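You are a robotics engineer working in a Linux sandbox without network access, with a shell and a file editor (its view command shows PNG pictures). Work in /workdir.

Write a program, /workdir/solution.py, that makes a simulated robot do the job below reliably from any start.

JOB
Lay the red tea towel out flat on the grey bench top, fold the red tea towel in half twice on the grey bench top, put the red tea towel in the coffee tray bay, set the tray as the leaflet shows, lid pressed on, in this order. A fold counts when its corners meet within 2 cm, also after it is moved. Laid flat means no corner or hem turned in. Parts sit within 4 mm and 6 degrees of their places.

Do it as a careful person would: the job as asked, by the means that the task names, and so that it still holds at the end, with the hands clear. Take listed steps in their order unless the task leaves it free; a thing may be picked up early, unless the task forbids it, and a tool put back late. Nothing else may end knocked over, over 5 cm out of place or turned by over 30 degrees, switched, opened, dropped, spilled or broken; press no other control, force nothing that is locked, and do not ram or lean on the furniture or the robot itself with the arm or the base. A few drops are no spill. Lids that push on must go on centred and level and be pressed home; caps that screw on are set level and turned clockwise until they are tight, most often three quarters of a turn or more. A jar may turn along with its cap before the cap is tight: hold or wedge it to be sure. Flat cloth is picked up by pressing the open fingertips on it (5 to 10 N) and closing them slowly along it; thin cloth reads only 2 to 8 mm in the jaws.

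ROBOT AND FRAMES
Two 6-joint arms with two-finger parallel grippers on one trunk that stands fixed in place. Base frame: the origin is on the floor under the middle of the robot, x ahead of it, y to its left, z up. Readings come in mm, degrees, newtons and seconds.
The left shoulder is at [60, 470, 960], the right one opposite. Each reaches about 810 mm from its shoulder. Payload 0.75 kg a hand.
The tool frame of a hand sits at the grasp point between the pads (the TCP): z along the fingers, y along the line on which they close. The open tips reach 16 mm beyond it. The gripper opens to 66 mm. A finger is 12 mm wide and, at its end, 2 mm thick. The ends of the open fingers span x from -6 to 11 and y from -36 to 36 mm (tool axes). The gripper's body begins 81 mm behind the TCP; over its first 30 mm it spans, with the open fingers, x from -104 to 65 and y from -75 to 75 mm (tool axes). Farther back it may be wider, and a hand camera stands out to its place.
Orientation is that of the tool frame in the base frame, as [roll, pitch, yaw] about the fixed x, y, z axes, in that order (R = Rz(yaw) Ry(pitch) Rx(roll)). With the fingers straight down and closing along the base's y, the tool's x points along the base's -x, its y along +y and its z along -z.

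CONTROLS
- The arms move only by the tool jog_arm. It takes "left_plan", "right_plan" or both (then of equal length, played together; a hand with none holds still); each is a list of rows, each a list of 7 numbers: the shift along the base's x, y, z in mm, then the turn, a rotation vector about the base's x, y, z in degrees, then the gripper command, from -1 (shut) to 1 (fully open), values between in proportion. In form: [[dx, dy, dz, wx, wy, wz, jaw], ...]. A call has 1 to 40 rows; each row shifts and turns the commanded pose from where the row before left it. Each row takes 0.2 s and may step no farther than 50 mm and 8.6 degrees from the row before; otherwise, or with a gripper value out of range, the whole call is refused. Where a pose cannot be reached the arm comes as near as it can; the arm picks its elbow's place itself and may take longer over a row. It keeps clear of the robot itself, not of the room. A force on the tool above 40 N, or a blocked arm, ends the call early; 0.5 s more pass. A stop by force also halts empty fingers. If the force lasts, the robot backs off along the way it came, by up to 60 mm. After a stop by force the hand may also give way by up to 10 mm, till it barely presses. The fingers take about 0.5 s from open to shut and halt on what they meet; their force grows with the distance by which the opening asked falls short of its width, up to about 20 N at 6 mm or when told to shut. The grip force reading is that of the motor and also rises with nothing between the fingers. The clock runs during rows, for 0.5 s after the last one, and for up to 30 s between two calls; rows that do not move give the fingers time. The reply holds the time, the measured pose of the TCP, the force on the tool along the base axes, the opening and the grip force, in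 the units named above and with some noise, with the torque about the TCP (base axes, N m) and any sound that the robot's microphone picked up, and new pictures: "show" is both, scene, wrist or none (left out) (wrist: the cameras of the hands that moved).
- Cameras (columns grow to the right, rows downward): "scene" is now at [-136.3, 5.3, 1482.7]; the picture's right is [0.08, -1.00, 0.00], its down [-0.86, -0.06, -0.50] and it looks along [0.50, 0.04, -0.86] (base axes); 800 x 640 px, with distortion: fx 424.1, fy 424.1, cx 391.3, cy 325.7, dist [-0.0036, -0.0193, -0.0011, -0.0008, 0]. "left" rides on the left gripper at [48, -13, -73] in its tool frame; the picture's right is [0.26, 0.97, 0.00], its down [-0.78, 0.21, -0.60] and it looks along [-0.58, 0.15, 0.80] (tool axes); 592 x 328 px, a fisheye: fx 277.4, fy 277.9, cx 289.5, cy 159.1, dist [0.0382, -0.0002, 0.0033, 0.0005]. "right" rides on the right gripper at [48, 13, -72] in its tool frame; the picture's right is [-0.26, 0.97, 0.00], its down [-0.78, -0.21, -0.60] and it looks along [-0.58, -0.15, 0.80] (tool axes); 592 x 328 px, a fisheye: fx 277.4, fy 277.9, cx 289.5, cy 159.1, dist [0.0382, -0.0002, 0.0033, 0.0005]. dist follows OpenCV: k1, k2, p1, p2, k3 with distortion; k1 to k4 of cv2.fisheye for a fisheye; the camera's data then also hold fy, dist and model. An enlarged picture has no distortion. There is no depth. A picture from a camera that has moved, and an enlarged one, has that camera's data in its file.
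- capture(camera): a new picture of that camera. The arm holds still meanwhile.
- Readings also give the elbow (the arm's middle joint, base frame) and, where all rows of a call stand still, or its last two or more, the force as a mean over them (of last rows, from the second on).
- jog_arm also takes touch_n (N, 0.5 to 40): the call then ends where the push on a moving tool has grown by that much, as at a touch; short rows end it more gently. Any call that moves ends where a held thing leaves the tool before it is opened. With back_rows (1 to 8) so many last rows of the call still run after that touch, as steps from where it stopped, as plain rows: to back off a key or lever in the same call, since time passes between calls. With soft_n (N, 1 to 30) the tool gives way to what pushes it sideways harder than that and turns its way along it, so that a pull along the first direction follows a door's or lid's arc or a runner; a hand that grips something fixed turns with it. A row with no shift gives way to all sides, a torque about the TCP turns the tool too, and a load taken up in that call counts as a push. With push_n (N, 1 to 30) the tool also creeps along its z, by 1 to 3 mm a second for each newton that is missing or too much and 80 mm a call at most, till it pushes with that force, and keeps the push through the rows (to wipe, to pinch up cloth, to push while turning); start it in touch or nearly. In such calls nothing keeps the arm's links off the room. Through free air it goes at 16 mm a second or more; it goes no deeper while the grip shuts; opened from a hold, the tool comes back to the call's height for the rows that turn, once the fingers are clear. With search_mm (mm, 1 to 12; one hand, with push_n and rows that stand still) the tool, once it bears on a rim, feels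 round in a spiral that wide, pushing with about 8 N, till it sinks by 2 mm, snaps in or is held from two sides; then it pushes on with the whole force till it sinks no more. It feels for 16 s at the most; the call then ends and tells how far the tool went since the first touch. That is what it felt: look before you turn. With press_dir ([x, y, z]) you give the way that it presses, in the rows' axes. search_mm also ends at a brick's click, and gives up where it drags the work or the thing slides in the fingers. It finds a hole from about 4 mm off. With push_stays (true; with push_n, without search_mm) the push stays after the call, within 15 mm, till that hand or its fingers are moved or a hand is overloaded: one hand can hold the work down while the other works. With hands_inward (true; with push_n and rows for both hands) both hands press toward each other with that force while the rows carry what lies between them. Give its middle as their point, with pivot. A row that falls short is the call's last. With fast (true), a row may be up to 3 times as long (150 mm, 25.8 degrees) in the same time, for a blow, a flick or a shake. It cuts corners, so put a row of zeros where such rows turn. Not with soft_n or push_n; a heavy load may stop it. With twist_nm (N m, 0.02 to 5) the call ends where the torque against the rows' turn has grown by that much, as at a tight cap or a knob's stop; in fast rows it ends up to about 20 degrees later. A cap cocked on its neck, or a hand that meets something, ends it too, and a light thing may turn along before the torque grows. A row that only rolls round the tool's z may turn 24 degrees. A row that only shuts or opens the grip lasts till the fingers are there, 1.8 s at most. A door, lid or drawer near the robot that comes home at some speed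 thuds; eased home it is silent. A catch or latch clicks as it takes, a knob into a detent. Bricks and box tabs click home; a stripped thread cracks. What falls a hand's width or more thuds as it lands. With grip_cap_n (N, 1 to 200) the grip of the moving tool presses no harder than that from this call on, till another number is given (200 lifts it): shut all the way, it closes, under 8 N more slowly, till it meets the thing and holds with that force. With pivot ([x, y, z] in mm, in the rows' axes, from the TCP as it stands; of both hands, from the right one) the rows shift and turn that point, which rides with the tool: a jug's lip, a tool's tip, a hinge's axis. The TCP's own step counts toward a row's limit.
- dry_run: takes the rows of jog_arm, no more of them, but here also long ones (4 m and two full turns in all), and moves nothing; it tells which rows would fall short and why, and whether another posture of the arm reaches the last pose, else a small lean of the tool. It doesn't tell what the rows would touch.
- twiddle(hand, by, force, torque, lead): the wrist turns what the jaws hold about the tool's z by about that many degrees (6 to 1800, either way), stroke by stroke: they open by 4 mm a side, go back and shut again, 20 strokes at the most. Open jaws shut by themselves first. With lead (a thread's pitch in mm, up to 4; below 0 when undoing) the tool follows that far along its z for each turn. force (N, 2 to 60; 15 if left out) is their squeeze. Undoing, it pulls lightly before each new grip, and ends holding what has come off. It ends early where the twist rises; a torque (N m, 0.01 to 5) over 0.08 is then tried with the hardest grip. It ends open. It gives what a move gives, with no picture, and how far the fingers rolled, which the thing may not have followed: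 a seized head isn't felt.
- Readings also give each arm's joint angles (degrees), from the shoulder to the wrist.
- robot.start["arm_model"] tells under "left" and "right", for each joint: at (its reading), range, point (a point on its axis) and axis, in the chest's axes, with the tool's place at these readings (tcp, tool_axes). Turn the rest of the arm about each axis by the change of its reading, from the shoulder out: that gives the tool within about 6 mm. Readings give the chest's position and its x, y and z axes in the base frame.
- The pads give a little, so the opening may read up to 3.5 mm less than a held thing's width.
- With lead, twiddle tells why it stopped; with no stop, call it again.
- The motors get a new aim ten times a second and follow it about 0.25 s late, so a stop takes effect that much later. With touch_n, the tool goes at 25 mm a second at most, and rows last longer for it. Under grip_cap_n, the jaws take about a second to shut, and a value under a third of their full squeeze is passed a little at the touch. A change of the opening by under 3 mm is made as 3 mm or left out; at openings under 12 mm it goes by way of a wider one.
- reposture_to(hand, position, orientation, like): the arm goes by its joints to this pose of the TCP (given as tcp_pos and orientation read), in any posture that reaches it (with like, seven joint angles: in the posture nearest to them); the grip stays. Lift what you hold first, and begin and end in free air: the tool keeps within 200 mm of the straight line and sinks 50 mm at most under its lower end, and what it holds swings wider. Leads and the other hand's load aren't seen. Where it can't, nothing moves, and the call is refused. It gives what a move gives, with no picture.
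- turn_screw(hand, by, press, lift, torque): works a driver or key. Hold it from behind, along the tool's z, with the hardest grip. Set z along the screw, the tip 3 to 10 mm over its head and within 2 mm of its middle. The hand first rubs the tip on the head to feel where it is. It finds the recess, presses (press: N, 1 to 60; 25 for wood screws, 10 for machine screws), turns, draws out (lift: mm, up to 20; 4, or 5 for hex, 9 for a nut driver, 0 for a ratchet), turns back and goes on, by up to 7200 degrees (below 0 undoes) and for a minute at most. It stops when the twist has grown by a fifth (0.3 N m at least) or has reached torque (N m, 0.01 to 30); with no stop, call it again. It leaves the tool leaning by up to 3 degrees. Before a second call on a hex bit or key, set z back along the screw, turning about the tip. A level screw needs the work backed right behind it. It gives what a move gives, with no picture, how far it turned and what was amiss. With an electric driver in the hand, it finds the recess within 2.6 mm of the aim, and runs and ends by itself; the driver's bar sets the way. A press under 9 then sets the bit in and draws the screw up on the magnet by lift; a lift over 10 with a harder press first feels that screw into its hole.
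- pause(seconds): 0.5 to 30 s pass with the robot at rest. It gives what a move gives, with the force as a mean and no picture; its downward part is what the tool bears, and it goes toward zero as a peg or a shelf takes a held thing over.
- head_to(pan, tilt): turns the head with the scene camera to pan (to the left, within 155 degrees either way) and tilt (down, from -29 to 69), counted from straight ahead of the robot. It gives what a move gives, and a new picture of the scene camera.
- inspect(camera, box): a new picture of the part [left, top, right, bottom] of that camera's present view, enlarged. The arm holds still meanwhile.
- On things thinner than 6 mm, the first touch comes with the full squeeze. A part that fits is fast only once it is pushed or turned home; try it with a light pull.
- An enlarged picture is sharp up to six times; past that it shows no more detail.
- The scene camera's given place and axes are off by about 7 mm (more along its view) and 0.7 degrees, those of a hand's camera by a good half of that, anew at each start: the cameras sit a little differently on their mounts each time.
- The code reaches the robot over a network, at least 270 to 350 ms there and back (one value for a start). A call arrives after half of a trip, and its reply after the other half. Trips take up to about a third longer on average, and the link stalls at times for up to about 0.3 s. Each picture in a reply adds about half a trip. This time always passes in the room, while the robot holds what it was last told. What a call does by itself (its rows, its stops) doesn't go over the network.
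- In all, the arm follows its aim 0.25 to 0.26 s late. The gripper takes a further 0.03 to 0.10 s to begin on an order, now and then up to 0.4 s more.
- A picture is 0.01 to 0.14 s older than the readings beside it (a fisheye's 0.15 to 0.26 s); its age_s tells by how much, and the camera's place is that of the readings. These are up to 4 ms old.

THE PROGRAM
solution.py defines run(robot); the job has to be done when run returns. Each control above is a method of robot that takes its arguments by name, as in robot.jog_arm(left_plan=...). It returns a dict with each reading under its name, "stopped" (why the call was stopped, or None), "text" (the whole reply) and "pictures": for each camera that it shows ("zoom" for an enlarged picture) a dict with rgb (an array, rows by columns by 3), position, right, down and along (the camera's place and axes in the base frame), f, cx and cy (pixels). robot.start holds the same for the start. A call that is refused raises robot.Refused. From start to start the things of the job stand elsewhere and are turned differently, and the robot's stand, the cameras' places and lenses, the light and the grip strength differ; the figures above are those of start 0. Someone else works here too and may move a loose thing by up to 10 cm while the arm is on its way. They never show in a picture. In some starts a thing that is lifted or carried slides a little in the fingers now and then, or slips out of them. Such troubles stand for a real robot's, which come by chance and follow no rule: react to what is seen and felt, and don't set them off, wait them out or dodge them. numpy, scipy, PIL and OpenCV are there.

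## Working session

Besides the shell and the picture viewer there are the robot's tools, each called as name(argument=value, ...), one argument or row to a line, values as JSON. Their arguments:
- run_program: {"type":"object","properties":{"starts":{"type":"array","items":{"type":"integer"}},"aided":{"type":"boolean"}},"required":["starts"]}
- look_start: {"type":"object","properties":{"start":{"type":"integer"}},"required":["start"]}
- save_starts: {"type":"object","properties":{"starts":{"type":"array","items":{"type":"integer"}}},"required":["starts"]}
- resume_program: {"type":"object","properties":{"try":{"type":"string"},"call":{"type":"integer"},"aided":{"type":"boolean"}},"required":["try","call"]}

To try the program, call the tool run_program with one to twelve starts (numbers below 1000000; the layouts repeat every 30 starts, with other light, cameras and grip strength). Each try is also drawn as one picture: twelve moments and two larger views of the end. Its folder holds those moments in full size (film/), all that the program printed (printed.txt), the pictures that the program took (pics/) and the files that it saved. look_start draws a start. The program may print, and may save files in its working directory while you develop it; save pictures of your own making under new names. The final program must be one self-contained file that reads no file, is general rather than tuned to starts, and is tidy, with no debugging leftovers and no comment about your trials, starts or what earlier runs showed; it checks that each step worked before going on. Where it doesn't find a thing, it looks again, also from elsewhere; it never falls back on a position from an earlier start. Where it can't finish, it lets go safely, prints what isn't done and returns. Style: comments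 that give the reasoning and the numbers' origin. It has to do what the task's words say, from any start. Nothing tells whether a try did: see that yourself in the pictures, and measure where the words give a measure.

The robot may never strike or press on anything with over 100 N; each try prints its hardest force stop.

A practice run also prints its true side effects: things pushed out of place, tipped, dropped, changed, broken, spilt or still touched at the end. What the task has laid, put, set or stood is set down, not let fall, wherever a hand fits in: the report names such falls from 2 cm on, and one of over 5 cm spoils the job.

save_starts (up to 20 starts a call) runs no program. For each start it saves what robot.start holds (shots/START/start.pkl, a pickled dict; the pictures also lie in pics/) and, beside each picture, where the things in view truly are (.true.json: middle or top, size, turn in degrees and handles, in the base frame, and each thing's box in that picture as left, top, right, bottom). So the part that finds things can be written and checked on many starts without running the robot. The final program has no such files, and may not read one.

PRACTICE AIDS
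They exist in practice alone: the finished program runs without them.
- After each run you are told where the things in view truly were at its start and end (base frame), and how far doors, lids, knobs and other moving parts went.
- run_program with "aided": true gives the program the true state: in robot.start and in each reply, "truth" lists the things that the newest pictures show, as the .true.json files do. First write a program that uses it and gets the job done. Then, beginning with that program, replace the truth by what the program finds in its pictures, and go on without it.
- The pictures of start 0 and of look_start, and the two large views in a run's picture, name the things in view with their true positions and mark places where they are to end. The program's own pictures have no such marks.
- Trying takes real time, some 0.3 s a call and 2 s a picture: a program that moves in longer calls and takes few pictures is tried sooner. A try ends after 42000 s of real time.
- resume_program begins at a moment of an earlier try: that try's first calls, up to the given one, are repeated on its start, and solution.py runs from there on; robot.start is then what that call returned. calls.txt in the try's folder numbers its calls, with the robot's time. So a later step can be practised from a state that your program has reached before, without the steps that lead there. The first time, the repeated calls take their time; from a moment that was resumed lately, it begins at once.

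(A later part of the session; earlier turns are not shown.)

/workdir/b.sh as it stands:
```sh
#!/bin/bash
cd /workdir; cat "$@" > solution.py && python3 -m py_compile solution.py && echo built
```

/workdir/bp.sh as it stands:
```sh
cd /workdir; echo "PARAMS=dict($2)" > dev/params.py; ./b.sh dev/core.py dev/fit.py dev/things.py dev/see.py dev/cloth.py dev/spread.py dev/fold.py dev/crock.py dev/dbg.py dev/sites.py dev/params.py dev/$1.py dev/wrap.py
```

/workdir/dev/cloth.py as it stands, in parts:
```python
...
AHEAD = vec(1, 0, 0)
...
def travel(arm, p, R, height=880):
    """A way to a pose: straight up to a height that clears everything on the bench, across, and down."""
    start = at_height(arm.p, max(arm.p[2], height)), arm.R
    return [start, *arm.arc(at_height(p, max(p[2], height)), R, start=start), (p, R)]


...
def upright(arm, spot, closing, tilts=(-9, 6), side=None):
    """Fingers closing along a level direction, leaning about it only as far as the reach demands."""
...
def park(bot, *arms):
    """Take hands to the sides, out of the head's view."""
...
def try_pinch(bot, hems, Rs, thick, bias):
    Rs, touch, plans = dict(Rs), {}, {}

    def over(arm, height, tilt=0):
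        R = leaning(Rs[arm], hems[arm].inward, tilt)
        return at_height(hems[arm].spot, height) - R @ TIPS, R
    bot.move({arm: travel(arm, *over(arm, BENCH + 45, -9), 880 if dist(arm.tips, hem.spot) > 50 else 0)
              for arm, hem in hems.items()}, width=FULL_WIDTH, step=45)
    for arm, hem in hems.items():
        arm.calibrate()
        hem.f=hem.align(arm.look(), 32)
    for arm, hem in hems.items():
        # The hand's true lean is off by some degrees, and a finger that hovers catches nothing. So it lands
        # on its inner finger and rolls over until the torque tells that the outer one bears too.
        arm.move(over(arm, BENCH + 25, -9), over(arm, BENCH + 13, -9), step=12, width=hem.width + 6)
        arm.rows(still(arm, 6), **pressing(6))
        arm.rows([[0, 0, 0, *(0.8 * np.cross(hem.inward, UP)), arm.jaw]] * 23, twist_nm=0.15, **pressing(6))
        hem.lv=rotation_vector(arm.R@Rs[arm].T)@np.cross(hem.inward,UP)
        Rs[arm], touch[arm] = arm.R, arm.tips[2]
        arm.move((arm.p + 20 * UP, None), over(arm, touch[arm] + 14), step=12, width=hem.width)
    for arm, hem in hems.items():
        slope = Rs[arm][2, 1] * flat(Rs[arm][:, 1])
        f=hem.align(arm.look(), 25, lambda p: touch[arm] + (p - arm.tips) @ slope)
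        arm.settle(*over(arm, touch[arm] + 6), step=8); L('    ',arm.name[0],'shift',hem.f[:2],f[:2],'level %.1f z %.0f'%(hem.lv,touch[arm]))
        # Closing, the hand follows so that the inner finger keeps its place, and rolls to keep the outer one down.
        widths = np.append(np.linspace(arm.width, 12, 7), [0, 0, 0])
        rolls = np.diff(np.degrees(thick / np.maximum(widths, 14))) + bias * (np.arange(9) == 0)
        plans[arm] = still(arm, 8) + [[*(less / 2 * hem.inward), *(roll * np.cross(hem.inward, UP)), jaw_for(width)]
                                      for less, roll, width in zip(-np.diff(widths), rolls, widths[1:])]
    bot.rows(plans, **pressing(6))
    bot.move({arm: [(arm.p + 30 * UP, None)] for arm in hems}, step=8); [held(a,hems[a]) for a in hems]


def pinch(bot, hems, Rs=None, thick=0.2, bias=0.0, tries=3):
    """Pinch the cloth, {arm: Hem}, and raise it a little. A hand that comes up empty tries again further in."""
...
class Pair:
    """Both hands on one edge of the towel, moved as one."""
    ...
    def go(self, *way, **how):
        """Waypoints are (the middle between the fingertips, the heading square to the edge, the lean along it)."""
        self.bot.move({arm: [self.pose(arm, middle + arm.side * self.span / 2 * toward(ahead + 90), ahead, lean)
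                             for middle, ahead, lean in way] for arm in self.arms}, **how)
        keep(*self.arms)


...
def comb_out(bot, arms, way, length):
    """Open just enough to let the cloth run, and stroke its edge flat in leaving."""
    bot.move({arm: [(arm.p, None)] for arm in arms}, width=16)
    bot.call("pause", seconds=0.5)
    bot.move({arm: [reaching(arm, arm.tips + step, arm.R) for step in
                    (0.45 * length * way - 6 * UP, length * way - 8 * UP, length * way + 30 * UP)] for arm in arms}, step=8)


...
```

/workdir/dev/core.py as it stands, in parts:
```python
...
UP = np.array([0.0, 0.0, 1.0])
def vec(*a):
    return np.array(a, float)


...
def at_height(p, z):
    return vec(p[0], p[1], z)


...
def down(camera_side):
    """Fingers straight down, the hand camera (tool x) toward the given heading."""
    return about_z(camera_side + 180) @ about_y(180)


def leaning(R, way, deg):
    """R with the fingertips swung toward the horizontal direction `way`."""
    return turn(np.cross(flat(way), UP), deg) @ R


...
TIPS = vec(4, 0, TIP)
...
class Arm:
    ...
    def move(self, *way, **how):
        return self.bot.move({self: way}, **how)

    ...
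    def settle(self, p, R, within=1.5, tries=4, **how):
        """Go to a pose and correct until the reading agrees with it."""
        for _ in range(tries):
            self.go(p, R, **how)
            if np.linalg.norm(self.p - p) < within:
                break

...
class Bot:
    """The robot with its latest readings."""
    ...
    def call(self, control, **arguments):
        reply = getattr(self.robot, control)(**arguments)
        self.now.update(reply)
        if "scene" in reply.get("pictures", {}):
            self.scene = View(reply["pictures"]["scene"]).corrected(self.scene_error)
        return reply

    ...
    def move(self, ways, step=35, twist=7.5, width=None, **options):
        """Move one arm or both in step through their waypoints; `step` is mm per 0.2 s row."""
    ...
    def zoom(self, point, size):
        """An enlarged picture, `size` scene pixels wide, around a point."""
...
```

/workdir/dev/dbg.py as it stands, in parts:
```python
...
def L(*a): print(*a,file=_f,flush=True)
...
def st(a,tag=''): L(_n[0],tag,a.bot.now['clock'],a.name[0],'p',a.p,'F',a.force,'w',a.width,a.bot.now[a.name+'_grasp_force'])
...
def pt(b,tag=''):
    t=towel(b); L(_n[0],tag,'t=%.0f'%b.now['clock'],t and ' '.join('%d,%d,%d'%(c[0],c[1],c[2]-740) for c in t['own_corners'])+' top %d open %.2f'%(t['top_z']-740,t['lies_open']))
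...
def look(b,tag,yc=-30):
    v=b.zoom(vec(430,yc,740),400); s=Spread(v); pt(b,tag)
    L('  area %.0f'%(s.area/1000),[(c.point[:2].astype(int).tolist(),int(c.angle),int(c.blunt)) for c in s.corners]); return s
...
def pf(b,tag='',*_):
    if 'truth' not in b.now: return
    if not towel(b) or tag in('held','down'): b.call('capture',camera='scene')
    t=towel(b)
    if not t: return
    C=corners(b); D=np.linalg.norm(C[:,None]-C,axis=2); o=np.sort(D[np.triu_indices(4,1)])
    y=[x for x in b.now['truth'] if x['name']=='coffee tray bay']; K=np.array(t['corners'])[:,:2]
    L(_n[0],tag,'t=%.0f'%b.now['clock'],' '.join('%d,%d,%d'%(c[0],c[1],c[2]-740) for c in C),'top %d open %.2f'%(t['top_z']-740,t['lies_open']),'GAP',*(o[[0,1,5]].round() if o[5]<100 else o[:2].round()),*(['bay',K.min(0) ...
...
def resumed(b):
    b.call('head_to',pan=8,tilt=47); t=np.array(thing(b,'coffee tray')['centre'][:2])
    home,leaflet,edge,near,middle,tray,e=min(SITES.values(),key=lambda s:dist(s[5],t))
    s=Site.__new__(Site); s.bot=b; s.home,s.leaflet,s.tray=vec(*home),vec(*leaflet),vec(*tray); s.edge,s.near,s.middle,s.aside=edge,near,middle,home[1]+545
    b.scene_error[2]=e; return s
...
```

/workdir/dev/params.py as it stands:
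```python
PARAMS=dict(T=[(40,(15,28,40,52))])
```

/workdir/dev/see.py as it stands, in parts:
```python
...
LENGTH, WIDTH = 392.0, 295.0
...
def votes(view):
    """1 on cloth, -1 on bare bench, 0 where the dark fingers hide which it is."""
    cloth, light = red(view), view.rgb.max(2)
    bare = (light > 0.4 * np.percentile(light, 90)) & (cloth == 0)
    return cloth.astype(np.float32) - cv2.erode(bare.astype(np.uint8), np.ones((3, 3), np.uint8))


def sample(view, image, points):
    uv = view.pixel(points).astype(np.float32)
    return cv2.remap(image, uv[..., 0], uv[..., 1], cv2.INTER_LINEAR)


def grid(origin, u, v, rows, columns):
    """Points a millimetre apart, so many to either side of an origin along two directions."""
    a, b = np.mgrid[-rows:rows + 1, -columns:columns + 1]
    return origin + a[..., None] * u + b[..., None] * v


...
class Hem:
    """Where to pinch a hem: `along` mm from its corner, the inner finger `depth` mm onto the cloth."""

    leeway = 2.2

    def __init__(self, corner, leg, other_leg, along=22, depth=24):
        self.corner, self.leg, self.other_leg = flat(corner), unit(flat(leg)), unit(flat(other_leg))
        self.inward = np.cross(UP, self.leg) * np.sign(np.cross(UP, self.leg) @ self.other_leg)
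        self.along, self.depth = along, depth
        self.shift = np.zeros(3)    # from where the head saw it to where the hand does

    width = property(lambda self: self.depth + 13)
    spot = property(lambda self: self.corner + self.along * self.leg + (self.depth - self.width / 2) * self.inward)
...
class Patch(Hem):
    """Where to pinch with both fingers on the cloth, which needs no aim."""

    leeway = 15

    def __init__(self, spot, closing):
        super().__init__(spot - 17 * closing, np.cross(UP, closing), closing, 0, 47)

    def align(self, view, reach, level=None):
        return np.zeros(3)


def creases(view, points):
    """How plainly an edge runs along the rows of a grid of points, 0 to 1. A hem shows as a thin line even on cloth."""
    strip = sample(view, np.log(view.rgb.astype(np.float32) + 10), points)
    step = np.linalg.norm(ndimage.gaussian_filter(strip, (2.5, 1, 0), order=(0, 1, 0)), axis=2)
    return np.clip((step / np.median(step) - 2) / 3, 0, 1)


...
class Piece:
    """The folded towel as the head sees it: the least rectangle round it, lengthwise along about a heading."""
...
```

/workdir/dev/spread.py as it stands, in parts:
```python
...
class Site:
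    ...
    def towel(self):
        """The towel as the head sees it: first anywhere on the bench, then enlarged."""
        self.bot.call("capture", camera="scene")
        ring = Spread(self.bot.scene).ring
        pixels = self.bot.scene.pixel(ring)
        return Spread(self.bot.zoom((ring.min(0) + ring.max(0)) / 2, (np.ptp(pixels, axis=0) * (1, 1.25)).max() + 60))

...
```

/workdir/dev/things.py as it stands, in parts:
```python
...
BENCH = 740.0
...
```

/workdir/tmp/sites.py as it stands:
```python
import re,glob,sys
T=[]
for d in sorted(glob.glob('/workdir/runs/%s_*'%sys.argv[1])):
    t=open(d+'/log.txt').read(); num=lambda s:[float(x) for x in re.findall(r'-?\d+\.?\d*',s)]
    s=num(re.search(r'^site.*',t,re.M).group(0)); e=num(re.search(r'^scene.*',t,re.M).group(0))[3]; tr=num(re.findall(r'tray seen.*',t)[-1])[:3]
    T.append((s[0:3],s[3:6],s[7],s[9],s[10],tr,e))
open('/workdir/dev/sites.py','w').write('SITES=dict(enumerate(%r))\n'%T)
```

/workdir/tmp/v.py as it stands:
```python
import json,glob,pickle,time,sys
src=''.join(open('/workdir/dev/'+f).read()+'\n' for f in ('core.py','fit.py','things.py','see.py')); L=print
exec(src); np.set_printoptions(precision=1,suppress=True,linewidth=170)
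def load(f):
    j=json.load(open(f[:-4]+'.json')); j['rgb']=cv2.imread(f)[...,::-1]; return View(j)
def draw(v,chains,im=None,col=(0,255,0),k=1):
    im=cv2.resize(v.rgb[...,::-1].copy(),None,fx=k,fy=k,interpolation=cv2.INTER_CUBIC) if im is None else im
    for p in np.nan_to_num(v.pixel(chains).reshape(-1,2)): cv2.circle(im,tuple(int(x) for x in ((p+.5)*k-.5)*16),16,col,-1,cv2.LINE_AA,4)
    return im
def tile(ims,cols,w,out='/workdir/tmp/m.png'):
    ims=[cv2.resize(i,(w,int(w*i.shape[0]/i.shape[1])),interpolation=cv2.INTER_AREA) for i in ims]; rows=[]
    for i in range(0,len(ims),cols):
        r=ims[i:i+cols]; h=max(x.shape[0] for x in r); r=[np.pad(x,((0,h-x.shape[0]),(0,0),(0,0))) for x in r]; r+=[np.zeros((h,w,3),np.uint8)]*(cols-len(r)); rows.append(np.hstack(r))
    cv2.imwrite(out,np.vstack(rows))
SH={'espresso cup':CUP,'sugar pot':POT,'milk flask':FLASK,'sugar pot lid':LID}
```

```bash
cd /workdir && cat dev/fold.py dev/dbg.py dev/m1.py dev/e5.py dev/e12.py dev/e14.py dev/wrap.py; cat tl.sh
```

```text
# ---------------------------------------------------------------------------
# Folding
# ---------------------------------------------------------------------------

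def far_corners(bot, hems, guess, ahead, width):
    """For each hand the corner on which it is to lay its own, and the heading of that end."""
    end, ahead = find_end(bot.zoom(at_height(guess - 50 * toward(ahead), BENCH), 150 + width / 2.5), guess, ahead, width)
    v = toward(ahead + 90)
    return {arm: Hem(end + arm.side * width / 2 * v, -arm.side * v, -toward(ahead), hem.along + 1, hem.depth)
            for arm, hem in hems.items()}, ahead


def come_down(bot, pair, corners, ahead, lean, steps, reach=20):
    """Bring each hand toward its corner by steps of (mm short, height), aiming anew by its own camera between them."""
    Rs = {arm: pair.pose(arm, at_height(corner.corner, BENCH + 22), ahead, lean)[1] for arm, corner in corners.items()}
    for k, (short, height) in enumerate(steps):
        if k:
            L('   aim',*[corner.align(arm.look(), reach)[:2] for arm, corner in corners.items()])
        bot.move({arm: [(at_height(corner.grasp - short * toward(ahead), BENCH + height) - Rs[arm] @ TIPS, Rs[arm])]
                  for arm, corner in corners.items()}, step=9)
        keep(*corners)
    L('   lean',*[(a.R[:,2]@about_z(ahead))[:2]*57.3 for a in corners])


def roll_crease(bot, corners, mapped, ahead, half):
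    """Edge each hand forward until its end of the crease has rolled to the middle of the cloth.

    A pinch takes more or less cloth, by 2 cm. The crease tells how much, since it moves on in jumps of 21 mm,
    and for a pinch of the usual depth the last jump comes 37 mm short of the corner."""
    u, limits = toward(ahead), {}
    moving, middle = list(corners), sum(corner.corner for corner in mapped.values()) / 2 - half * u
    while moving:
        view = bot.zoom(at_height(middle, BENCH), 270); o=''
        for arm in list(moving):
            short, below = (corners[arm].grasp - arm.tips) @ u, mapped[arm].to_crease(view); o+=' | %s s%.0f z%.0f B%d'%(arm.name[0],short,arm.tips[2]-740,below)
            if below < limits.setdefault(arm, np.clip(below - 10, half + 5, half + 11)) or short < 26:
                corners[arm].depth += min(short, 60) - 37
                moving.remove(arm)
        L(_n[0],o,*(['  T',(globals()['corners'](bot)@u).round(),globals()['corners'](bot)[:,2]-740] if 'truth' in bot.now else []))
        if moving and bot.rows({arm: [[*(2 * u), 0, 0, 0, arm.jaw]] * 3 for arm in moving})["stopped"]:
            raise Undone("the fold was hindered")


def first_fold(bot, site, sheet):
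    """Turn the near long hem over onto the far one. Lifting it also draws the far one within reach."""
    flat_piece = Piece(sheet, 0)
    ahead, u = flat_piece.ahead, flat_piece.u
    pair, hems = take_near_hem(bot, sheet); L(_n[0],'HELD 1')
    start = flat(bot.left.tips + bot.right.tips) / 2
    foot = vec(max(285, site.edge + 25), start[1], BENCH)
    pair.go((at_height(start, BENCH + 50), ahead, 0), (foot + 5 * u + 85 * UP, ahead, -10), (foot + 135 * UP, ahead, -21),
            (foot + 20 * u + 122 * UP, ahead, -28), step=12)
    corners, ahead = far_corners(bot, hems, foot + 215 * u, ahead, LENGTH)
    mapped = copy.deepcopy(list(corners.values()))
    pair.go((foot + 65 * u + 100 * UP, ahead, -35), step=12)
    come_down(bot, pair, corners, ahead, -35, [(85, 75), (62, 60)], 35)
    roll_crease(bot, corners, dict(zip(corners, mapped)), ahead, WIDTH / 2)
    come_down(bot, pair, corners, ahead, -35, [(19, 60), (10, 42), (2, 25)]); bot.zoom(at_height(foot+130*u,740),270); pf(bot,'low')
    let_down(bot, hems)
    return Piece(site.towel(), ahead + 90)


def end_grip(arm, ahead, lean=30):
    """The hands lean apart, 60 degrees between them, to fit side by side at the strip's end."""
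    return leaning(down(ahead + 90 * arm.side), -arm.side * toward(ahead + 90), lean)


def end_pinch(arm, corner, ahead):
    """Only a pinch 25 to 28 mm deep turns both layers' hems up alike; deeper, the lower one buckles and falls behind."""
    return Hem(corner, -arm.side * toward(ahead + 90), toward(ahead), 24 if arm.side < 0 else 28, 24)


def end_grips(bot, spot, ahead):
    """The left hand leans away from its own shoulder, and so less where that would straighten its wrist."""
    for lean in range(30, 15, -2):
        R = end_grip(bot.left, ahead, lean)
        if bot.left.joints(at_height(spot, BENCH) - R @ TIPS, R)[4] > 15:
            break
    return {bot.left: R, bot.right: end_grip(bot.right, ahead, 60 - lean)}


def strip_place(bot, site):
    """The near end and the heading with most room for the strip, which has to point between leaflet and tray."""
    leaflet = placed(line((0, -210, 0), (0, 210, 0), 3)[:, :, :].reshape(-1, 3), site.leaflet)
    tray = placed(line((-128, -185, 0), (128, -185, 0), 3).reshape(-1, 3), site.tray)

    def room(place):
        near, ahead = vec(*place[:2], 0), place[2]
        local = abs((np.vstack([leaflet, tray]) - near - LENGTH / 2 * toward(ahead)) @ about_z(ahead))[:, :2] - (LENGTH / 2, WIDTH / 4)
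        gaps = [np.where(local.max(1) > 0, np.hypot(*local.clip(0).T), local.max(1)).min()]
        for arm in (bot.left, bot.right):
            hem, R = end_pinch(arm, near + arm.side * WIDTH / 4 * toward(ahead + 90), ahead), end_grip(arm, ahead)
            tips = at_height(hem.spot, BENCH)
            gaps += [hem.corner[0] - site.edge, 10 + clearance(arm, tips - R @ TIPS, R, FULL_WIDTH, [], site.leaflet),
                     (680 if arm is bot.left else 590) - dist(tips, arm.shoulder)]
        return min(*gaps, 35) - 0.25 * abs(ahead - 30) - 0.05 * dist(near, (345, 0))
    best = max(lattice(range(320, 421, 10), range(-70, 141, 10), range(20, 56, 5)), key=room); L('   place',best,'%.0f'%room(best))
    return vec(*best[:2], 0), best[2]


def slew(bot, site, strip):
    """Turn the strip on the bench until one end points at the robot, where both hands reach it."""
    near, ahead = strip_place(bot, site)
    middle, half = near + LENGTH / 2 * toward(ahead), LENGTH / 2 - 40
    drag(bot, {arm: [strip.middle + t * (middle - strip.middle)    # drawn apart a little, so that it stays smooth
                     + arm.side * (half + 3 * (t > 0)) * toward(strip.ahead + t * (ahead - strip.ahead)) for t in np.linspace(0, 1, 10)]
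               for arm in (bot.left, bot.right)})
    return Piece(site.towel(), ahead)


def second_fold(bot, site, strip):
    """Turn the strip's near end over onto its far one, swinging it round toward straight ahead on the way."""
    arms, was = (bot.left, bot.right), strip.ahead
    hems = {arm: end_pinch(arm, corner.point, was) for arm, corner in zip(arms, strip.spread.quad(was))}
    # The towel's corners are on the right. That hand goes first, as it must stand upright to catch both alike.
    left, right = arms
    Rs = end_grips(bot, hems[left].spot, was)
    pinch(bot, {right: hems[right]}, {right: upright(right, hems[right].spot, toward(was), side=was - 90)}, thick=2)
    right.go(right.tips - 16 * UP - Rs[right] @ TIPS, Rs[right], step=8, twist=4)
    pinch(bot, {left: hems[left]}, Rs, thick=2); L(_n[0],'HELD 2'); pf(bot,'held')
    right.go(right.p + 16 * UP)
    bot.move({arm: [(arm.p + 35 * UP, None)] for arm in arms}, step=14)
    pair = Pair(bot, dist(bot.left.tips, bot.right.tips), {arm: end_grip(arm, 0) for arm in arms})
    start, ahead = flat(bot.left.tips + bot.right.tips) / 2, max(0, was - 35)
    u, rise = toward(ahead), LENGTH / 2 - 28
    foot = vec(max(280, site.edge + 25), start[1] - P.get('fy',30), BENCH)
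    # The crease of doubled cloth stays where the highest lift puts it, so it is laid back and down before going over.
    pair.go((at_height((start + foot) / 2, BENCH + 0.7 * rise), (2 * was + ahead) / 3, -7),
            (foot + (rise + 58) * UP, ahead, -13), (foot - 25 * u + (rise + 12) * UP, ahead, -18),
            (foot - 28 * u + (rise - 22) * UP, ahead, -18), step=14)
    corners, ahead = far_corners(bot, hems, foot + LENGTH / 2 * toward(ahead + 12), ahead + 12, strip.width)
    for corner in corners.values():
        corner.depth -= 6
    end, u = sum(corner.grasp for corner in corners.values()) / 2, toward(ahead)
    pair.go(*[(at_height(end - (5 + short * rise) * u, BENCH + height * rise), ahead, -22)
              for short, height in ((0.85, 0.8), (0.55, 0.55))], step=11)
    come_down(bot, pair, corners, ahead, -22, [(52, 55), (24, 38), (9, 24)]); bot.zoom(at_height(end-80*u,750),170); pf(bot,'low'); L('ahead',ahead,bot.left.tips,bot.right.tips)
    let_down(bot, arms)
    return Piece(site.towel(), ahead)


def let_down(bot, arms):
    bot.move({arm: [(arm.p, None)] for arm in arms}, width=34)
    bot.call("pause", seconds=0.5)
    bot.move({arm: [(arm.p - 50 * arm.R[:, 2], None)] for arm in arms}, step=12)
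    park(bot, *arms)


# ---------------------------------------------------------------------------
# Into the bay
# ---------------------------------------------------------------------------

def carry_pinch(packet):
    """The middle of the open end, deep enough to catch all four layers."""
    return Hem(packet.middle + packet.length / 2 * packet.u + packet.width / 2 * packet.v, -packet.v, -packet.u, packet.width / 2 + 4, 48)


def sight_bay(bot, site):
    """Hold the empty hand over the bay and find where it truly is there."""
    arm, bay = bot.left, placed(BAY, site.tray)
    sight, R = Sight(arm), down(site.tray[2] + 90)
    arm.move(*travel(arm, at_height(bay + vec(30, 0, 0), 850), R), width=FULL_WIDTH, step=45)
    for _ in range(3):
        v=sight.look(placed(np.concatenate([TRAY_EDGES, TRAY_FOOT]), site.tray), bay).view; dbg(drawn(v,placed(np.concatenate([TRAY_EDGES, TRAY_FOOT]), site.tray)))
        if sight.sure:
            return sight.offset
    return np.zeros(3)


def put_in_bay(bot, site, packet):
    """Carry the packet by its open end, where the fingers keep the corners together, and draw it down into the bay."""
    arm = bot.left
    for _ in range(3):
        spot = carry_pinch(packet).spot
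        shift = vec(min(0, max(440, site.edge + 215) - spot[0]), min(115, site.tray[1] - 290) - spot[1], 0)
        if dist(spot, arm.shoulder) < 560 or np.linalg.norm(shift) < 20:
            break
        drag(bot, {arm: packet.middle + 12 * unit(shift) + np.linspace(np.zeros(3), shift, 10)})
        packet = Piece(site.towel(), packet.ahead); pf(bot,'dragged')
    bay, ahead = placed(BAY, site.tray) - flat(sight_bay(bot, site)), site.tray[2]; L(_n[0],'BAY',bay)
    pinch(bot, {arm: carry_pinch(packet)}, thick=3.5, tries=1); L(_n[0],'HELD 3'); bot.zoom(arm.tips,160); pf(bot,'held')
    start, R = at_height(arm.tips, BENCH), arm.R
    arm.move(*[reaching(arm, start - back * packet.u + z * UP, R) for back, z in ((20, 90), (90, 190), (110, 245))], step=15)
    def over(*offsets):
        return [reaching(arm, bay + x * toward(ahead) + z * UP, down(ahead + 90)) for x, z in offsets]
    arm.move(*over((-150, 240), (-150, 190)), step=25); bot.zoom(bay+80*UP,260); pf(bot,'over')
    keep(arm)
    arm.move(*over((-80, 160), (0, 105), (40, 50), (50, 26)), step=10); bot.zoom(bay+40*UP,200); pf(bot,'in'); L(_n[0],'IN')
    arm.grip(16)
    bot.call("pause", seconds=0.5)
    arm.move((arm.p + 25 * toward(ahead), None), (arm.p + 25 * toward(ahead) + 60 * UP, None), step=8)
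    park(bot, arm); bot.zoom(bay,150); pf(bot,'BAYED')


def bring_tray_back(bot, site):
    """Each hand draws the tray as far as it reaches. It stops 12 mm short, for the finger between it and the board."""
    for _ in range(5):
        site.see_tray()
        if dist(site.tray, site.home) < 30:
            return
        arm = bot.left if site.tray[1] > 230 else bot.right
        site.pull_tray(arm, -1, 185 if arm is bot.left else site.home[1] + 12)
        park(bot, arm)
    raise Undone("the tray would not slide back")
import pickle
np.set_printoptions(precision=1,suppress=True,linewidth=170)
_f=open('log.txt','w'); _n=[0]
def L(*a): print(*a,file=_f,flush=True)
_call=Bot.call
def _c(self,control,**k):
    r=_call(self,control,**k); _n[0]+=1
    if r.get('stopped'): L('   STOP',_n[0],r['stopped'][:100])
    for l in r['text'].split('\n'):
        if 'sound' in l or 'short' in l: L('   ',_n[0],l[:140])
    for a in ('left','right'):
        q=self.now[a+'_joint angles']; bad=q[5]<0 or abs(q[4])>170
        if bad!=_flip.get(a,False): L('   FLIP',_n[0],a,q); _flip[a]=bad
    return r
_flip={}; P={}
Bot.call=_c
def st(a,tag=''): L(_n[0],tag,a.bot.now['clock'],a.name[0],'p',a.p,'F',a.force,'w',a.width,a.bot.now[a.name+'_grasp_force'])
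def towel(b):
    t=[x for x in b.now.get('truth',[]) if x['name']=='red tea towel']
    return t[0] if t else None
def pt(b,tag=''):
    t=towel(b); L(_n[0],tag,'t=%.0f'%b.now['clock'],t and ' '.join('%d,%d,%d'%(c[0],c[1],c[2]-740) for c in t['own_corners'])+' top %d open %.2f'%(t['top_z']-740,t['lies_open']))
def corners(b): return np.array(towel(b)['own_corners'],float) if towel(b) else np.zeros((4,3))
def near(b,p):
    C=corners(b); return flat(C[np.argmin(np.hypot(*(C-p)[:,:2].T))])
def thing(b,n): return [x for x in b.now['truth'] if x['name']==n][0]
def look(b,tag,yc=-30):
    v=b.zoom(vec(430,yc,740),400); s=Spread(v); pt(b,tag)
    L('  area %.0f'%(s.area/1000),[(c.point[:2].astype(int).tolist(),int(c.angle),int(c.blunt)) for c in s.corners]); return s
_k=[0]
def dbg(im): _k[0]+=1; cv2.imwrite('dbg%03d.png'%_k[0],im)
def show(v,item,curves=None):
    im=v.rgb[...,::-1].copy()
    for c,col in ((curves,(255,0,255)),(item.shape.outline(item.pose[None],v.position),(0,255,0))):
        if c is not None:
            for p in v.pixel(c).reshape(-1,2):
                if abs(p).max()<2000: cv2.circle(im,tuple(int(x) for x in p*16),12,col,-1,cv2.LINE_AA,4)
    _k[0]+=1; cv2.imwrite('dbg%03d_%03d.jpg'%(_k[0],_n[0]),im)
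def tr(b,item,goal):
    if 'truth' not in b.now: return
    T=[x for x in b.now['truth'] if x['name'] in('espresso cup','sugar pot','milk flask','sugar pot lid') and (x['name']=='sugar pot lid')==(item.kind=='lid')]; t=[x for x in b.now['truth'] if x['name']=='coffee tray']
    if not T or not t: return
    c=(item.top+item.foot)/2; x=min(T,key=lambda x:dist(x['centre'],c)); rings=placed(RINGS,[*t[0]['centre'][:2],t[0]['yaw']+90]); ring=min(rings,key=lambda r:dist(r,goal.top))
    tt=vec(*x['centre'])-at_height(ring,(goal.top+goal.foot)[2]/2); L('      true',tt,x['foot_top_z'] if item.kind=='lid' and 'foot_top_z' in x else '','tilt',x['tilt'],'%.0f'%item.tilt,'ERR',c-(goal.top+goal.foot)/2-tt)
def drawn(v,curves):
    im=v.rgb[...,::-1].copy()
    for p in np.nan_to_num(v.pixel(curves).reshape(-1,2)):
        if abs(p).max()<2000: cv2.circle(im,tuple(int(x) for x in p*16),12,(255,0,255),-1,cv2.LINE_AA,4)
    return im
def pf(b,tag='',*_):
    if 'truth' not in b.now: return
    if not towel(b) or tag in('held','down'): b.call('capture',camera='scene')
    t=towel(b)
    if not t: return
    C=corners(b); D=np.linalg.norm(C[:,None]-C,axis=2); o=np.sort(D[np.triu_indices(4,1)])
    y=[x for x in b.now['truth'] if x['name']=='coffee tray bay']; K=np.array(t['corners'])[:,:2]
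    L(_n[0],tag,'t=%.0f'%b.now['clock'],' '.join('%d,%d,%d'%(c[0],c[1],c[2]-740) for c in C),'top %d open %.2f'%(t['top_z']-740,t['lies_open']),'GAP',*(o[[0,1,5]].round() if o[5]<100 else o[:2].round()),*(['bay',K.min(0)-y[0]['top'][:2],K.max(0)-y[0]['top'][:2]] if y and tag[:3]=='BAY' else []))
SITES={265.4:([440.4,52.2,.4],[659.6,-27.5,-.1],218,290,87,[422.7,589.3,-6.4],-4),361.8:([489.2,-104.4,-.5],[711,-187.1,-1.7],268,293,0,[482.7,426,-2.9],-4.7),
882.6:([413.8,-43.5,-.6],[632.9,-121.3,-2],236,290,0,[412.9,515,-.3],11.6),408.8:([460,7.6,.7],[699.3,-87.2,-.3],237,290,43,[451.4,569.9,-1.8],4.7),
247.8:([397.1,-154.1,.3],[623.6,-242.8,-1.2],222,284,-21,[425.7,380.8,5.8],2.2),266.9:([447.5,-96.9,-.2],[675.8,-194.1,-2.1],225,290,0,[448.7,450.3,-1.2],10)}
def resumed(b):
    b.call('head_to',pan=8,tilt=47); t=np.array(thing(b,'coffee tray')['centre'][:2])
    home,leaflet,edge,near,middle,tray,e=min(SITES.values(),key=lambda s:dist(s[5],t))
    s=Site.__new__(Site); s.bot=b; s.home,s.leaflet,s.tray=vec(*home),vec(*leaflet),vec(*tray); s.edge,s.near,s.middle,s.aside=edge,near,middle,home[1]+545
    b.scene_error[2]=e; return s
def crease(view,end,h,width,half):
    u=toward(h); M=sample(view,votes(view),grid(at_height(end-half*u,BENCH+2),u,toward(h+90),60,int(width/2))); n=M.shape[1]
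    return np.array([half+60-int(np.argmin(M[:,k].sum(1).cumsum())) for k in (slice(n-45,n-15),slice(15,45))])
def held(a,hem):
    a.look()
    if not towel(a.bot): return
    C=corners(a.bot); C=C[np.linalg.norm(C-a.tips,axis=1)<70]; s=np.sign(a.R[:,1]@hem.inward)
    L('     HOLD',a.name[0],'d%d'%hem.depth,'w %.1f f %.0f'%(a.width,a.bot.now[a.name+'_grasp_force']),*['(%.0f %.0f %.0f)'%tuple((c-a.tips)@a.R*(1,s,-1)) for c in C])
def uv(b,h,tag=''):
    if not towel(b): return
    C=corners(b); z=C[:,2]-740; C=(C-C[np.argmin(z+1e-3*np.arange(4))])@about_z(h); D=np.linalg.norm(C[:,None]-C,axis=2)
    L(_n[0],tag,'UV',*['(%.0f %.0f %.0f)'%(c[0],c[1],k) for c,k in zip(C,z)],'top %d MAX %.0f'%(towel(b)['top_z']-740,D.max()))
def run(robot):
    P.update(PARAMS)
    bot=Bot(robot); site=Site(bot); holder=None
    for k in range(4):
        if bot.now['clock']>900: break
        try:
            sheet=lay_flat(bot,site,holder); L('FLAT',_n[0],bot.now['clock'])
            strip=first_fold(bot,site,sheet); pf(bot,'FOLD1')
            if strip.length>410 or strip.width>162: raise Undone('strip')
            strip=slew(bot,site,strip); pf(bot,'SLEWED')
            packet=second_fold(bot,site,strip); uv(bot,packet.ahead,'FOLD2'); return
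        except Undone as e:
            L(_n[0],'UNDONE',e); holder=one_hand(bot)
def run(robot):
    P.update(PARAMS)
    bot=Bot(robot); site=resumed(bot)
    packet=second_fold(bot,site,Piece(site.towel(),38)); uv(bot,packet.ahead,'FOLD2')
def run(robot):
    P.update(PARAMS)
    bot=Bot(robot); site=resumed(bot)
    put_in_bay(bot,site,Piece(site.towel(),P.get('h',15))); uv(bot,0,'BAY')
    bring_tray_back(bot,site); site.see_tray(); pf(bot,'BAYBACK'); L('tray',site.tray,site.home)
def level_hand(way, pitch, camera):
    z = np.cos(np.radians(pitch)) * way - np.sin(np.radians(pitch)) * UP
    x = np.cross(UP, way) * np.sign(np.cross(UP, way) @ camera)
    return np.column_stack([x, np.cross(z, x), z])
def toe(R, width):
    return vec(4, -np.sign(R[2, 1]) * (width / 2 + 0.5), TIP)
def run(robot):
    P.update(PARAMS)
    bot=Bot(robot); site=resumed(bot); l,r=bot.left,bot.right
    strip=Piece(site.towel(),35); c=strip.spread.quad(strip.ahead)[1].point; u,v=strip.u,strip.v
    # right hand: find the corner and the bench
    W=P.get('W',36); w=toward(strip.ahead+P.get('w',80)); R=level_hand(w,33,u); side=Hem(c,u,v,P.get('ra',40),0)
    def at(d,z): return at_height(side.corner+side.along*u+d*w,z)-R@toe(R,W),R
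    r.move(*travel(r,*at(-30,BENCH+40)),width=66,step=45); L(r.calibrate())
    r.go(*at(-30,BENCH+10),step=10,width=W); r.rows(still(r,8),**pressing(3)); z0=(r.p+r.R@toe(R,W))[2]
    L('z0',z0,side.align(r.look(),32,lambda p:z0+2)); r.go(r.p+15*UP,step=8); r.go(*at(-50,z0+15),step=12)
    # left hand: ruck
    hem=Hem(c,v,u,P.get('la',50),58); Q=leaning(down(strip.ahead+90),-v,P.get('ll',25))
    def over(h,tilt=0):
        Rr=leaning(Q,u,tilt); return at_height(hem.corner+hem.along*v+25*u,h)-Rr@TIPS,Rr
    L(l.joints(*over(BENCH)))
    l.move(*travel(l,*over(BENCH+45,-9)),width=66,step=45); l.calibrate(); L(hem.align(l.look(),32))
    l.move(over(BENCH+25,-9),over(BENCH+13,-9),step=12); l.rows(still(l,6),**pressing(6))
    l.rows([[0,0,0,*(0.8*np.cross(u,UP)),1]]*23,twist_nm=0.15,**pressing(6)); Q=l.R; t=l.tips[2]
    l.move((l.p+20*UP,None),over(t+14),step=12); sl=Q[2,1]*flat(Q[:,1]); L(hem.align(l.look(),25,lambda p:t+(p-l.tips)@sl))
    l.settle(*over(t+6),step=8)
    ws=np.linspace(66,P.get('to',36),7)
    l.rows(still(l,8)+[[*(d/2*u),*(P.get('b',1)*(k==0)*np.cross(u,UP)),jaw_for(x)] for k,(d,x) in enumerate(zip(-np.diff(ws),ws[1:]))],**pressing(6))
    l.look(); st(l,'ruck'); r.settle(*at(-22,z0+5),step=8); r.look(); bot.zoom(at_height(c+30*u+20*v,BENCH),110); pt(bot)
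    r.go(*at(0,z0+4),step=6); r.look(); r.go(*at(22,z0+4),step=6); r.look(); st(r,'in'); bot.zoom(at_height(c+30*u+20*v,BENCH),110); pt(bot)
    l.rows([[*(-d/2*u),0,0,0,jaw_for(x)] for d,x in zip(-np.diff(ws),ws[::-1][1:])]); l.go(l.p-60*l.R[:,2],step=10); r.look()
    bot.zoom(at_height(c+30*u+20*v,BENCH),110); pt(bot)
    r.grip(0); r.look(); held(r,side); r.go(r.p+30*UP,step=8); held(r,side); bot.zoom(at_height(c+30*u+20*v,BENCH),110); pt(bot)
_run=run
def run(robot):
    try: _run(robot)
    except Exception:
        import traceback; L(traceback.format_exc()[-900:])
#!/bin/bash
# tl.sh run [grep]: towel logs
for d in /workdir/runs/$1_*; do echo "#### ${d##*/}"; grep -v "torque grew\|^scene\|\^\^\|File \"solution.py\", line [0-9]*, in run\|try: _run" $d/log.txt | grep -E "${2:-.}" | sed -E 's/ +/ /g' | cut -c1-${W:-170}; done
```

```bash
cd /workdir
./tl.sh 136 "FLAT|FOLD1|SLEWED|FOLD2|site" | cut -c1-150; cat dev/sites.py | cut -c1-600; cat tmp/lz.py
```

```text
#### 136_start0
site [440.4 52.2 0.4] [659.6 -27.4 -0.2] 0.48 edge 218 aside 545 near 290 middle 87
#### 136_start1
site [ 489.3 -104.4 -0.5] [ 711.3 -187.1 -1.7] 0.45 edge 268 aside 545 near 293 middle 0
FLAT 159 315.0
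231 FOLD1 t=418 516,196,1 510,-197,1 506,-196,3 519,194,2 top 11 open 0.52 GAP 4.0 5.0
241 SLEWED t=452 737,109,1 407,-110,1 405,-107,3 737,106,2 top 11 open 0.52 GAP 3.0 4.0
294 FOLD2 UV (0 0 1) (-3 -3 12) (9 0 4) (-2 -3 2) top 29 MAX 15
#### 136_start10
site [456.1 -57.1 0.3] [ 688.1 -138. -1.2] 0.44 edge 236 aside 545 near 290 middle 0
#### 136_start11
site [446. 5.5 -0.4] [663.3 -74.3 -1.3] 0.48 edge 224 aside 545 near 290 middle 41
FLAT 230 469.5
285 FOLD1 t=554 501,-158,1 502,236,1 501,232,3 496,-152,14 top 14 open 0.52 GAP 5.0 15.0
295 SLEWED t=589 394,-70,1 690,193,1 686,192,4 394,-62,13 top 13 open 0.52 GAP 5.0 14.0
347 FOLD2 UV (-155 65 17) (0 0 1) (-11 -4 2) (-11 -5 3) top 40 MAX 169
#### 136_start13
site [413.9 -43.6 -0.6] [ 632.3 -121.6 -1.7] 0.44 edge 235 aside 545 near 287 middle 0
FLAT 216 399.3
281 FOLD1 t=492 518,199,1 494,-196,5 496,-190,7 516,188,14 top 18 open 0.51 GAP 7.0 17.0
291 SLEWED t=526 688,185,1 353,-31,3 358,-29,6 678,179,14 top 18 open 0.52 GAP 6.0 17.0
354 FOLD2 UV (0 0 1) (-145 158 6) (-20 -7 36) (-10 -5 12) top 36 MAX 214
#### 136_start2
site [394.2 -96.7 0.1] [ 612.8 -178.3 -0.1] 0.49 edge 216 aside 545 near 268 middle 0
#### 136_start3
site [ 432.3 -160.5 0. ] [ 660.7 -252. -1.1] 0.46 edge 213 aside 545 near 290 middle -26
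FLAT 132 254.9
196 FOLD1 t=354 498,-206,3 479,165,18 486,171,1 507,-214,2 top 18 open 0.51 GAP 12.0 19.0
206 SLEWED t=391 424,-121,3 752,83,3 751,81,1 423,-132,2 top 15 open 0.51 GAP 3.0 11.0
279 FOLD2 UV (-7 -14 22) (-3 -3 6) (0 0 1) (-6 -15 26) top 41 MAX 30
#### 136_start4
site [460.4 7.5 0.6] [695.3 -87.1 0.6] 0.46 edge 237 aside 545 near 290 middle 43
FLAT 540 995.9
613 FOLD1 t=1104 476,246,6 502,-140,6 504,-152,5 489,238,1 top 16 open 0.52 GAP 12.0 16.0
623 SLEWED t=1139 686,194,6 383,-43,7 375,-52,6 687,178,1 top 15 open 0.52 GAP 12.0 17.0
681 FOLD2 UV (2 6 6) (24 18 13) (8 26 10) (0 0 1) top 46 MAX 33
#### 136_start5
site [396.2 -91.3 0.3] [ 625.1 -207.4 -2. ] 0.44 edge 217 aside 545 near 280 middle 0
421 UNDONE two opposite corners could not be caught
513 UNDONE two opposite corners could not be caught
#### 136_start6
site [388.1 -42.3 -0.3] [ 604.9 -122.4 -1.3] 0.53 edge 162 aside 545 near 260 middle 0
FLAT 168 324.7
235 FOLD1 t=427 497,-206,1 514,178,1 507,181,2 497,-212,2 top 15 open 0.51 GAP 6.0 8.0
245 SLEWED t=462 405,-71,1 694,190,1 691,197,2 401,-74,2 top 15 open 0.52 GAP 5.0 8.0
302 FOLD2 UV (-102 11 6) (0 0 2) (-3 -4 2) (-6 -16 2) top 47 MAX 102
#### 136_start7
site [ 397.1 -154.1 0.3] [ 622.7 -243.8 -0.6] 0.46 edge 222 aside 545 near 278 middle -20
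FLAT 323 613.1
380 FOLD1 t=700 484,161,3 502,-219,13 478,-223,33 486,150,3 top 33 open 0.51 GAP 11.0 31.0
390 SLEWED t=737 731,106,3 391,-77,13 380,-73,22 723,100,2 top 22 open 0.52 GAP 10.0 15.0
455 FOLD2 UV (0 0 1) (-11 -2 10) (28 -0 14) (-9 -2 3) top 39 MAX 39
#### 136_start8
site [464.8 -52.3 -0.3] [ 688.5 -131.2 -1.6] 0.44 edge 244 aside 545 near 290 middle 0
FLAT 124 245.4
192 FOLD1 t=345 495,197,13 519,-192,2 516,-194,1 497,197,4 top 13 open 0.52 GAP 4.0 9.0
202 SLEWED t=380 702,161,7 371,-57,2 368,-55,1 699,159,5 top 9 open 0.52 GAP 4.0 4.0
253 FOLD2 UV (2 1 2) (2 -6 5) (-116 33 4) (0 0 1) top 48 MAX 123
SITES=dict(enumerate([([440.4, 52.2, 0.4], [659.6, -27.4, -0.2], 218.0, 290.0, 87.0, [425.2, 583.7, -6.7], -4.0), ([489.3, -104.4, -0.5], [711.3, -187.1, -1.7], 268.0, 293.0, 0.0, [489.7, 426.8, -2.7], -4.6), ([456.1, -57.1, 0.3], [688.1, -138.0, -1.2], 236.0, 290.0, 0.0, [462.6, 478.2, 1.2], -0.3), ([446.0, 5.5, -0.4], [663.3, -74.3, -1.3], 224.0, 290.0, 41.0, [451.4, 553.9, 0.9], 1.1), ([413.9, -43.6, -0.6], [632.3, -121.6, -1.7], 235.0, 287.0, 0.0, [412.4, 515.8, 0.1], 11.5), ([394.2, -96.7, 0.1], [612.8, -178.3, -0.1], 216.0, 268.0, 0.0, [394.7, 443.1, -1.7], 20.2), ([432.3, -160.5, 0.0], 
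# lz.py cols kind RUN_start:idx,idx ... whole pictures by (negative) index among that kind
exec(open('/workdir/tmp/v.py').read())
ims=[]; cols=int(sys.argv[1]); w=min(1280//cols,500)
for a in sys.argv[2:]:
    d,s,ps=a.split(':')
    F=sorted(glob.glob('/workdir/runs/%s/pics/*_%s*.png'%(d.replace('s','_start') if 's' in d else d+'_*',s)),key=lambda f:int(f.split('/')[-1].split('_')[0]))
    for p in ps.split(','):
        f=F[int(p)]; im=cv2.imread(f)
        if s in 'lr': im=im[:,90:500]
        im=cv2.resize(im,(w,int(w*.8)),interpolation=cv2.INTER_AREA)
        im=(255*(im/255.)**.8).astype(np.uint8); cv2.putText(im,d+' '+f.split('/')[-1][:-4],(3,14),0,.45,(0,255,255),1); ims.append(im)
tile(ims,cols,w)
```

```bash
cd /workdir && python3 - <<'E'
import re
s=open('dev/see.py').read()
s=s.replace("""    leeway = 2.2
""","""    eye, sweep = 14, 1
""")
s=s.replace("""    leeway = 15

""","")
s=s.replace('''def creases(view''','''class Ridge(Hem):
    """Where to pinch up the line that halves the cloth: `along` mm in from where that line meets the edge."""

    eye, sweep, width = 85, 0, 50
    spot = property(lambda self: self.corner + self.along * self.leg)

    def __init__(self, end, into, across, length, along=22):
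        super().__init__(end, into, across, along)
        self.half = int(length / 2)

    def align(self, view, reach, level=lambda p: BENCH + 2):
        def profile(origin, way, across, length):
            band = grid(origin, way, across, length, 15)
            return sample(view, votes(view), band + np.multiply.outer(level(band), UP)).sum(1).cumsum()
        across = profile(self.corner + 50 * self.leg, self.inward, self.leg, self.half + reach)
        along = profile(self.corner, self.leg, self.inward, reach)
        shift = (np.argmax(across[2 * self.half:] - across[:-2 * self.half]) - reach) * self.inward + (np.argmin(along) - reach) * self.leg
        L('      ends',np.argmin(across[:self.half])-self.half-reach,np.argmax(across)-self.half-reach)
        self.corner, self.shift = self.corner + shift, self.shift + shift
        return shift


def creases(view''')
open('dev/see.py','w').write(s)
s=open('dev/cloth.py').read()
s=s.replace("travel(arm, *over(arm, BENCH + 45, -9), 880","travel(arm, *over(arm, BENCH + max(45, hem.eye), -9), 880")
s=s.replace("arm.move((arm.p + 20 * UP, None), over(arm, touch[arm] + 14), step=12, width=hem.width)","arm.move((arm.p + 20 * UP, None), over(arm, touch[arm] + hem.eye), step=12, width=hem.width)")
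s=s.replace("        arm.settle(*over(arm, touch[arm] + 6), step=8); L(","        if hem.eye > 14:\n            arm.go(*over(arm, touch[arm] + 14), step=15)\n        arm.settle(*over(arm, touch[arm] + 6), step=8); L(")
s=s.replace("[[*(less / 2 * hem.inward), *(roll","[[*(hem.sweep * less / 2 * hem.inward), *(roll")
open('dev/cloth.py','w').write(s)
E
cat > dev/e17.py <<'E'
def run(robot):
    P.update(PARAMS)
    bot=Bot(robot); site=resumed(bot); l,r=bot.left,bot.right
    strip=Piece(site.towel(),90); u,v,h=strip.u,strip.v,strip.ahead
    ridge=Ridge(strip.middle+strip.width/2*v,-v,u,LENGTH,P.get('al',18))
    pinch(bot,{l:ridge},{l:upright(l,ridge.spot,u,side=h+90)},thick=0,tries=1); st(l,'held'); bot.zoom(at_height(strip.middle,760),200); pt(bot)
    R=leaning(l.R,-u,40); tips=l.tips
    l.go(tips+20*UP-R@TIPS,R,step=10,twist=5); bot.zoom(at_height(strip.middle,760),200); pt(bot); st(l)
    Q=leaning(down(h+90),u,25); spot=at_height(tips-(strip.width-40)*v,BENCH+90)
    r.move(*travel(r,spot-Q@TIPS-80*u,Q,900),width=66); r.look(); st(r); l.look()
E
cat > dev/e18.py <<'E'
def run(robot):
    P.update(PARAMS)
    bot=Bot(robot); site=resumed(bot); arms=bot.left,bot.right
    sheet=Piece(site.towel(),0); u,v,h=sheet.u,sheet.v,sheet.ahead
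    ridges={a:Ridge(sheet.middle+a.side*sheet.width/2*v,-a.side*v,u,WIDTH) for a in arms}
    Rs={a:upright(a,ridges[a].spot,u,side=h+90*a.side) for a in arms}
    pinch(bot,ridges,Rs,thick=0,tries=1); L(_n[0],'HELD'); bot.zoom(at_height(sheet.middle,760),300); pt(bot)
    pair=Pair(bot,LENGTH-46,{a:down(90*a.side) for a in arms}); hang=WIDTH/2-23; x0=330+hang
    def at(x,z,lean=15): return vec(x0-x,site.middle,BENCH+z),0,lean
    pair.go((at_height(bot.left.tips+bot.right.tips,2*BENCH+2*(hang+30))/2,h,8),at(-63,hang+45),step=14); bot.zoom(vec(x0+60,site.middle,840),300); pt(bot,'hang')
    pair.go(at(-63,hang+14),step=8); bot.call('pause',seconds=1)
    pair.go(at(40,hang-32),step=12);  bot.zoom(vec(x0-20,site.middle,800),300); pt(bot,'ramp')
    pair.go(at(hang-22,30,20),at(hang-4,20,25),step=12); pt(bot,'low')
    comb_out(bot,arms,-AHEAD,36); park(bot,*arms)
    Piece(site.towel(),90); pf(bot,'FOLD1')
E
./bp.sh e17 ""
```

```text
built
```

resume_program(
  try="runs/136_start1",
  call=231,
  aided=true,
)

```text
start 1: the program ran to its end; ended at 470 s after 23 calls; force stops 0; side effects: ct towel is still touched; picture: runs/143_start1/film.png
truly, at the start (base frame, mm): red tea towel middle [506.0, 326.0, 760.0], its own corners [[509.0, 397.0, 745.0], [605.0, 336.0, 757.0], [520.0, 271.0, 787.0], [401.0, 370.0, 741.0]], 27% lying open; grey bench top top [675.0, 10.0, 740.0], turned -90.0 degrees; coffee tray bay top [495.0, -17.0, 745.0], turned -90.0 degrees; espresso cup middle [366.0, -399.0, 777.0], turned -55.0 degrees; espresso cup middle [449.0, -348.0, 777.0], turned -90.0 degrees; espresso cup middle [624.0, -481.0, 774.0], turned -118.0 degrees; espresso cup middle [449.0, -432.0, 777.0], turned -90.0 degrees; sugar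 pot middle [522.0, -352.0, 779.0], turned 76.0 degrees; milk flask middle [631.0, -339.0, 786.0], turned -46.0 degrees; sugar pot lid middle [533.0, -432.0, 762.0], turned -90.0 degrees; coffee tray middle [495.0, -100.0, 755.0], turned -90.0 degrees; crockery board middle [485.0, -390.0, 744.0], turned -90.0 degrees
truly, at the end (base frame, mm): red tea towel middle [426.0, 2.0, 751.0], its own corners [[491.0, 172.0, 741.0], [487.0, -175.0, 741.0], [484.0, -167.0, 743.0], [493.0, 171.0, 742.0]], 43% lying open; grey bench top top [675.0, 10.0, 740.0], turned -90.0 degrees; coffee tray bay top [494.0, 517.0, 745.0], turned -92.0 degrees; espresso cup middle [366.0, -399.0, 777.0], turned -55.0 degrees; espresso cup middle [449.0, -348.0, 777.0], turned -90.0 degrees; espresso cup middle [624.0, -481.0, 774.0], turned -118.0 degrees; espresso cup middle [449.0, -432.0, 777.0], turned -90.0 degrees; sugar pot middle [522.0, -352.0, 779.0], turned 76.0 degrees; milk flask middle [631.0, -339.0, 786.0], turned -46.0 degrees; sugar pot lid middle [533.0, -432.0, 762.0], turned -90.0 degrees; crockery board middle [485.0, -390.0, 744.0], turned -90.0 degrees; leaflet middle [805.0, -180.0, 873.0], turned -90.0 degrees; coffee tray middle [491.0, 433.0, 755.0], turned -92.0 degrees
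truly, parts that move: brown carton back bottom flap turns from 90 (shut) to 0 (open) degrees: 0 at the start, 0 to 0 on the way, 0 at the end; brown carton left bottom flap turns from 90 (shut) to 0 (open) degrees: 0 at the start, 0 to 0 on the way, 0 at the end; brown carton front bottom flap turns from 90 (shut) to 0 (open) degrees: 0 at the start, 0 to 0 on the way, 0 at the end
```

```bash
cd /workdir && ./tl.sh 143; python3 tmp/lz.py 3 143:z:-2,-1 143:r:-1 143:l:-3,-2,-1; ./bp.sh e18 ""
```

```text
#### 143_start1
 piece [432.6 -2. ] 88 397 x 152 fill 0.966
 ends -208 201
 ends -197 203
 l shift [ 4.8 -6.2] [-0.9 2. ] level 0.6 z 742
 HOLD l d24 w 3.3 f 18
17 held 458.1 l p [380.8 -4. 777. ] F [ 4. -7.5 -2.9] w 3.3 17.5
18 t=458 495,182,1 488,-184,1 485,-178,3 497,180,2 top 42 open 0.46
20 t=462 491,172,1 487,-176,1 484,-168,3 493,171,2 top 56 open 0.43
20 461.5 l p [378.4 8.5 791.6] F [ 4.9 -4.8 -3.2] w 3.0 17.4
22 468.4 r p [486.9 -94.1 845.5] F [0.2 0.3 1.7] w 65.9 0.1
built
```

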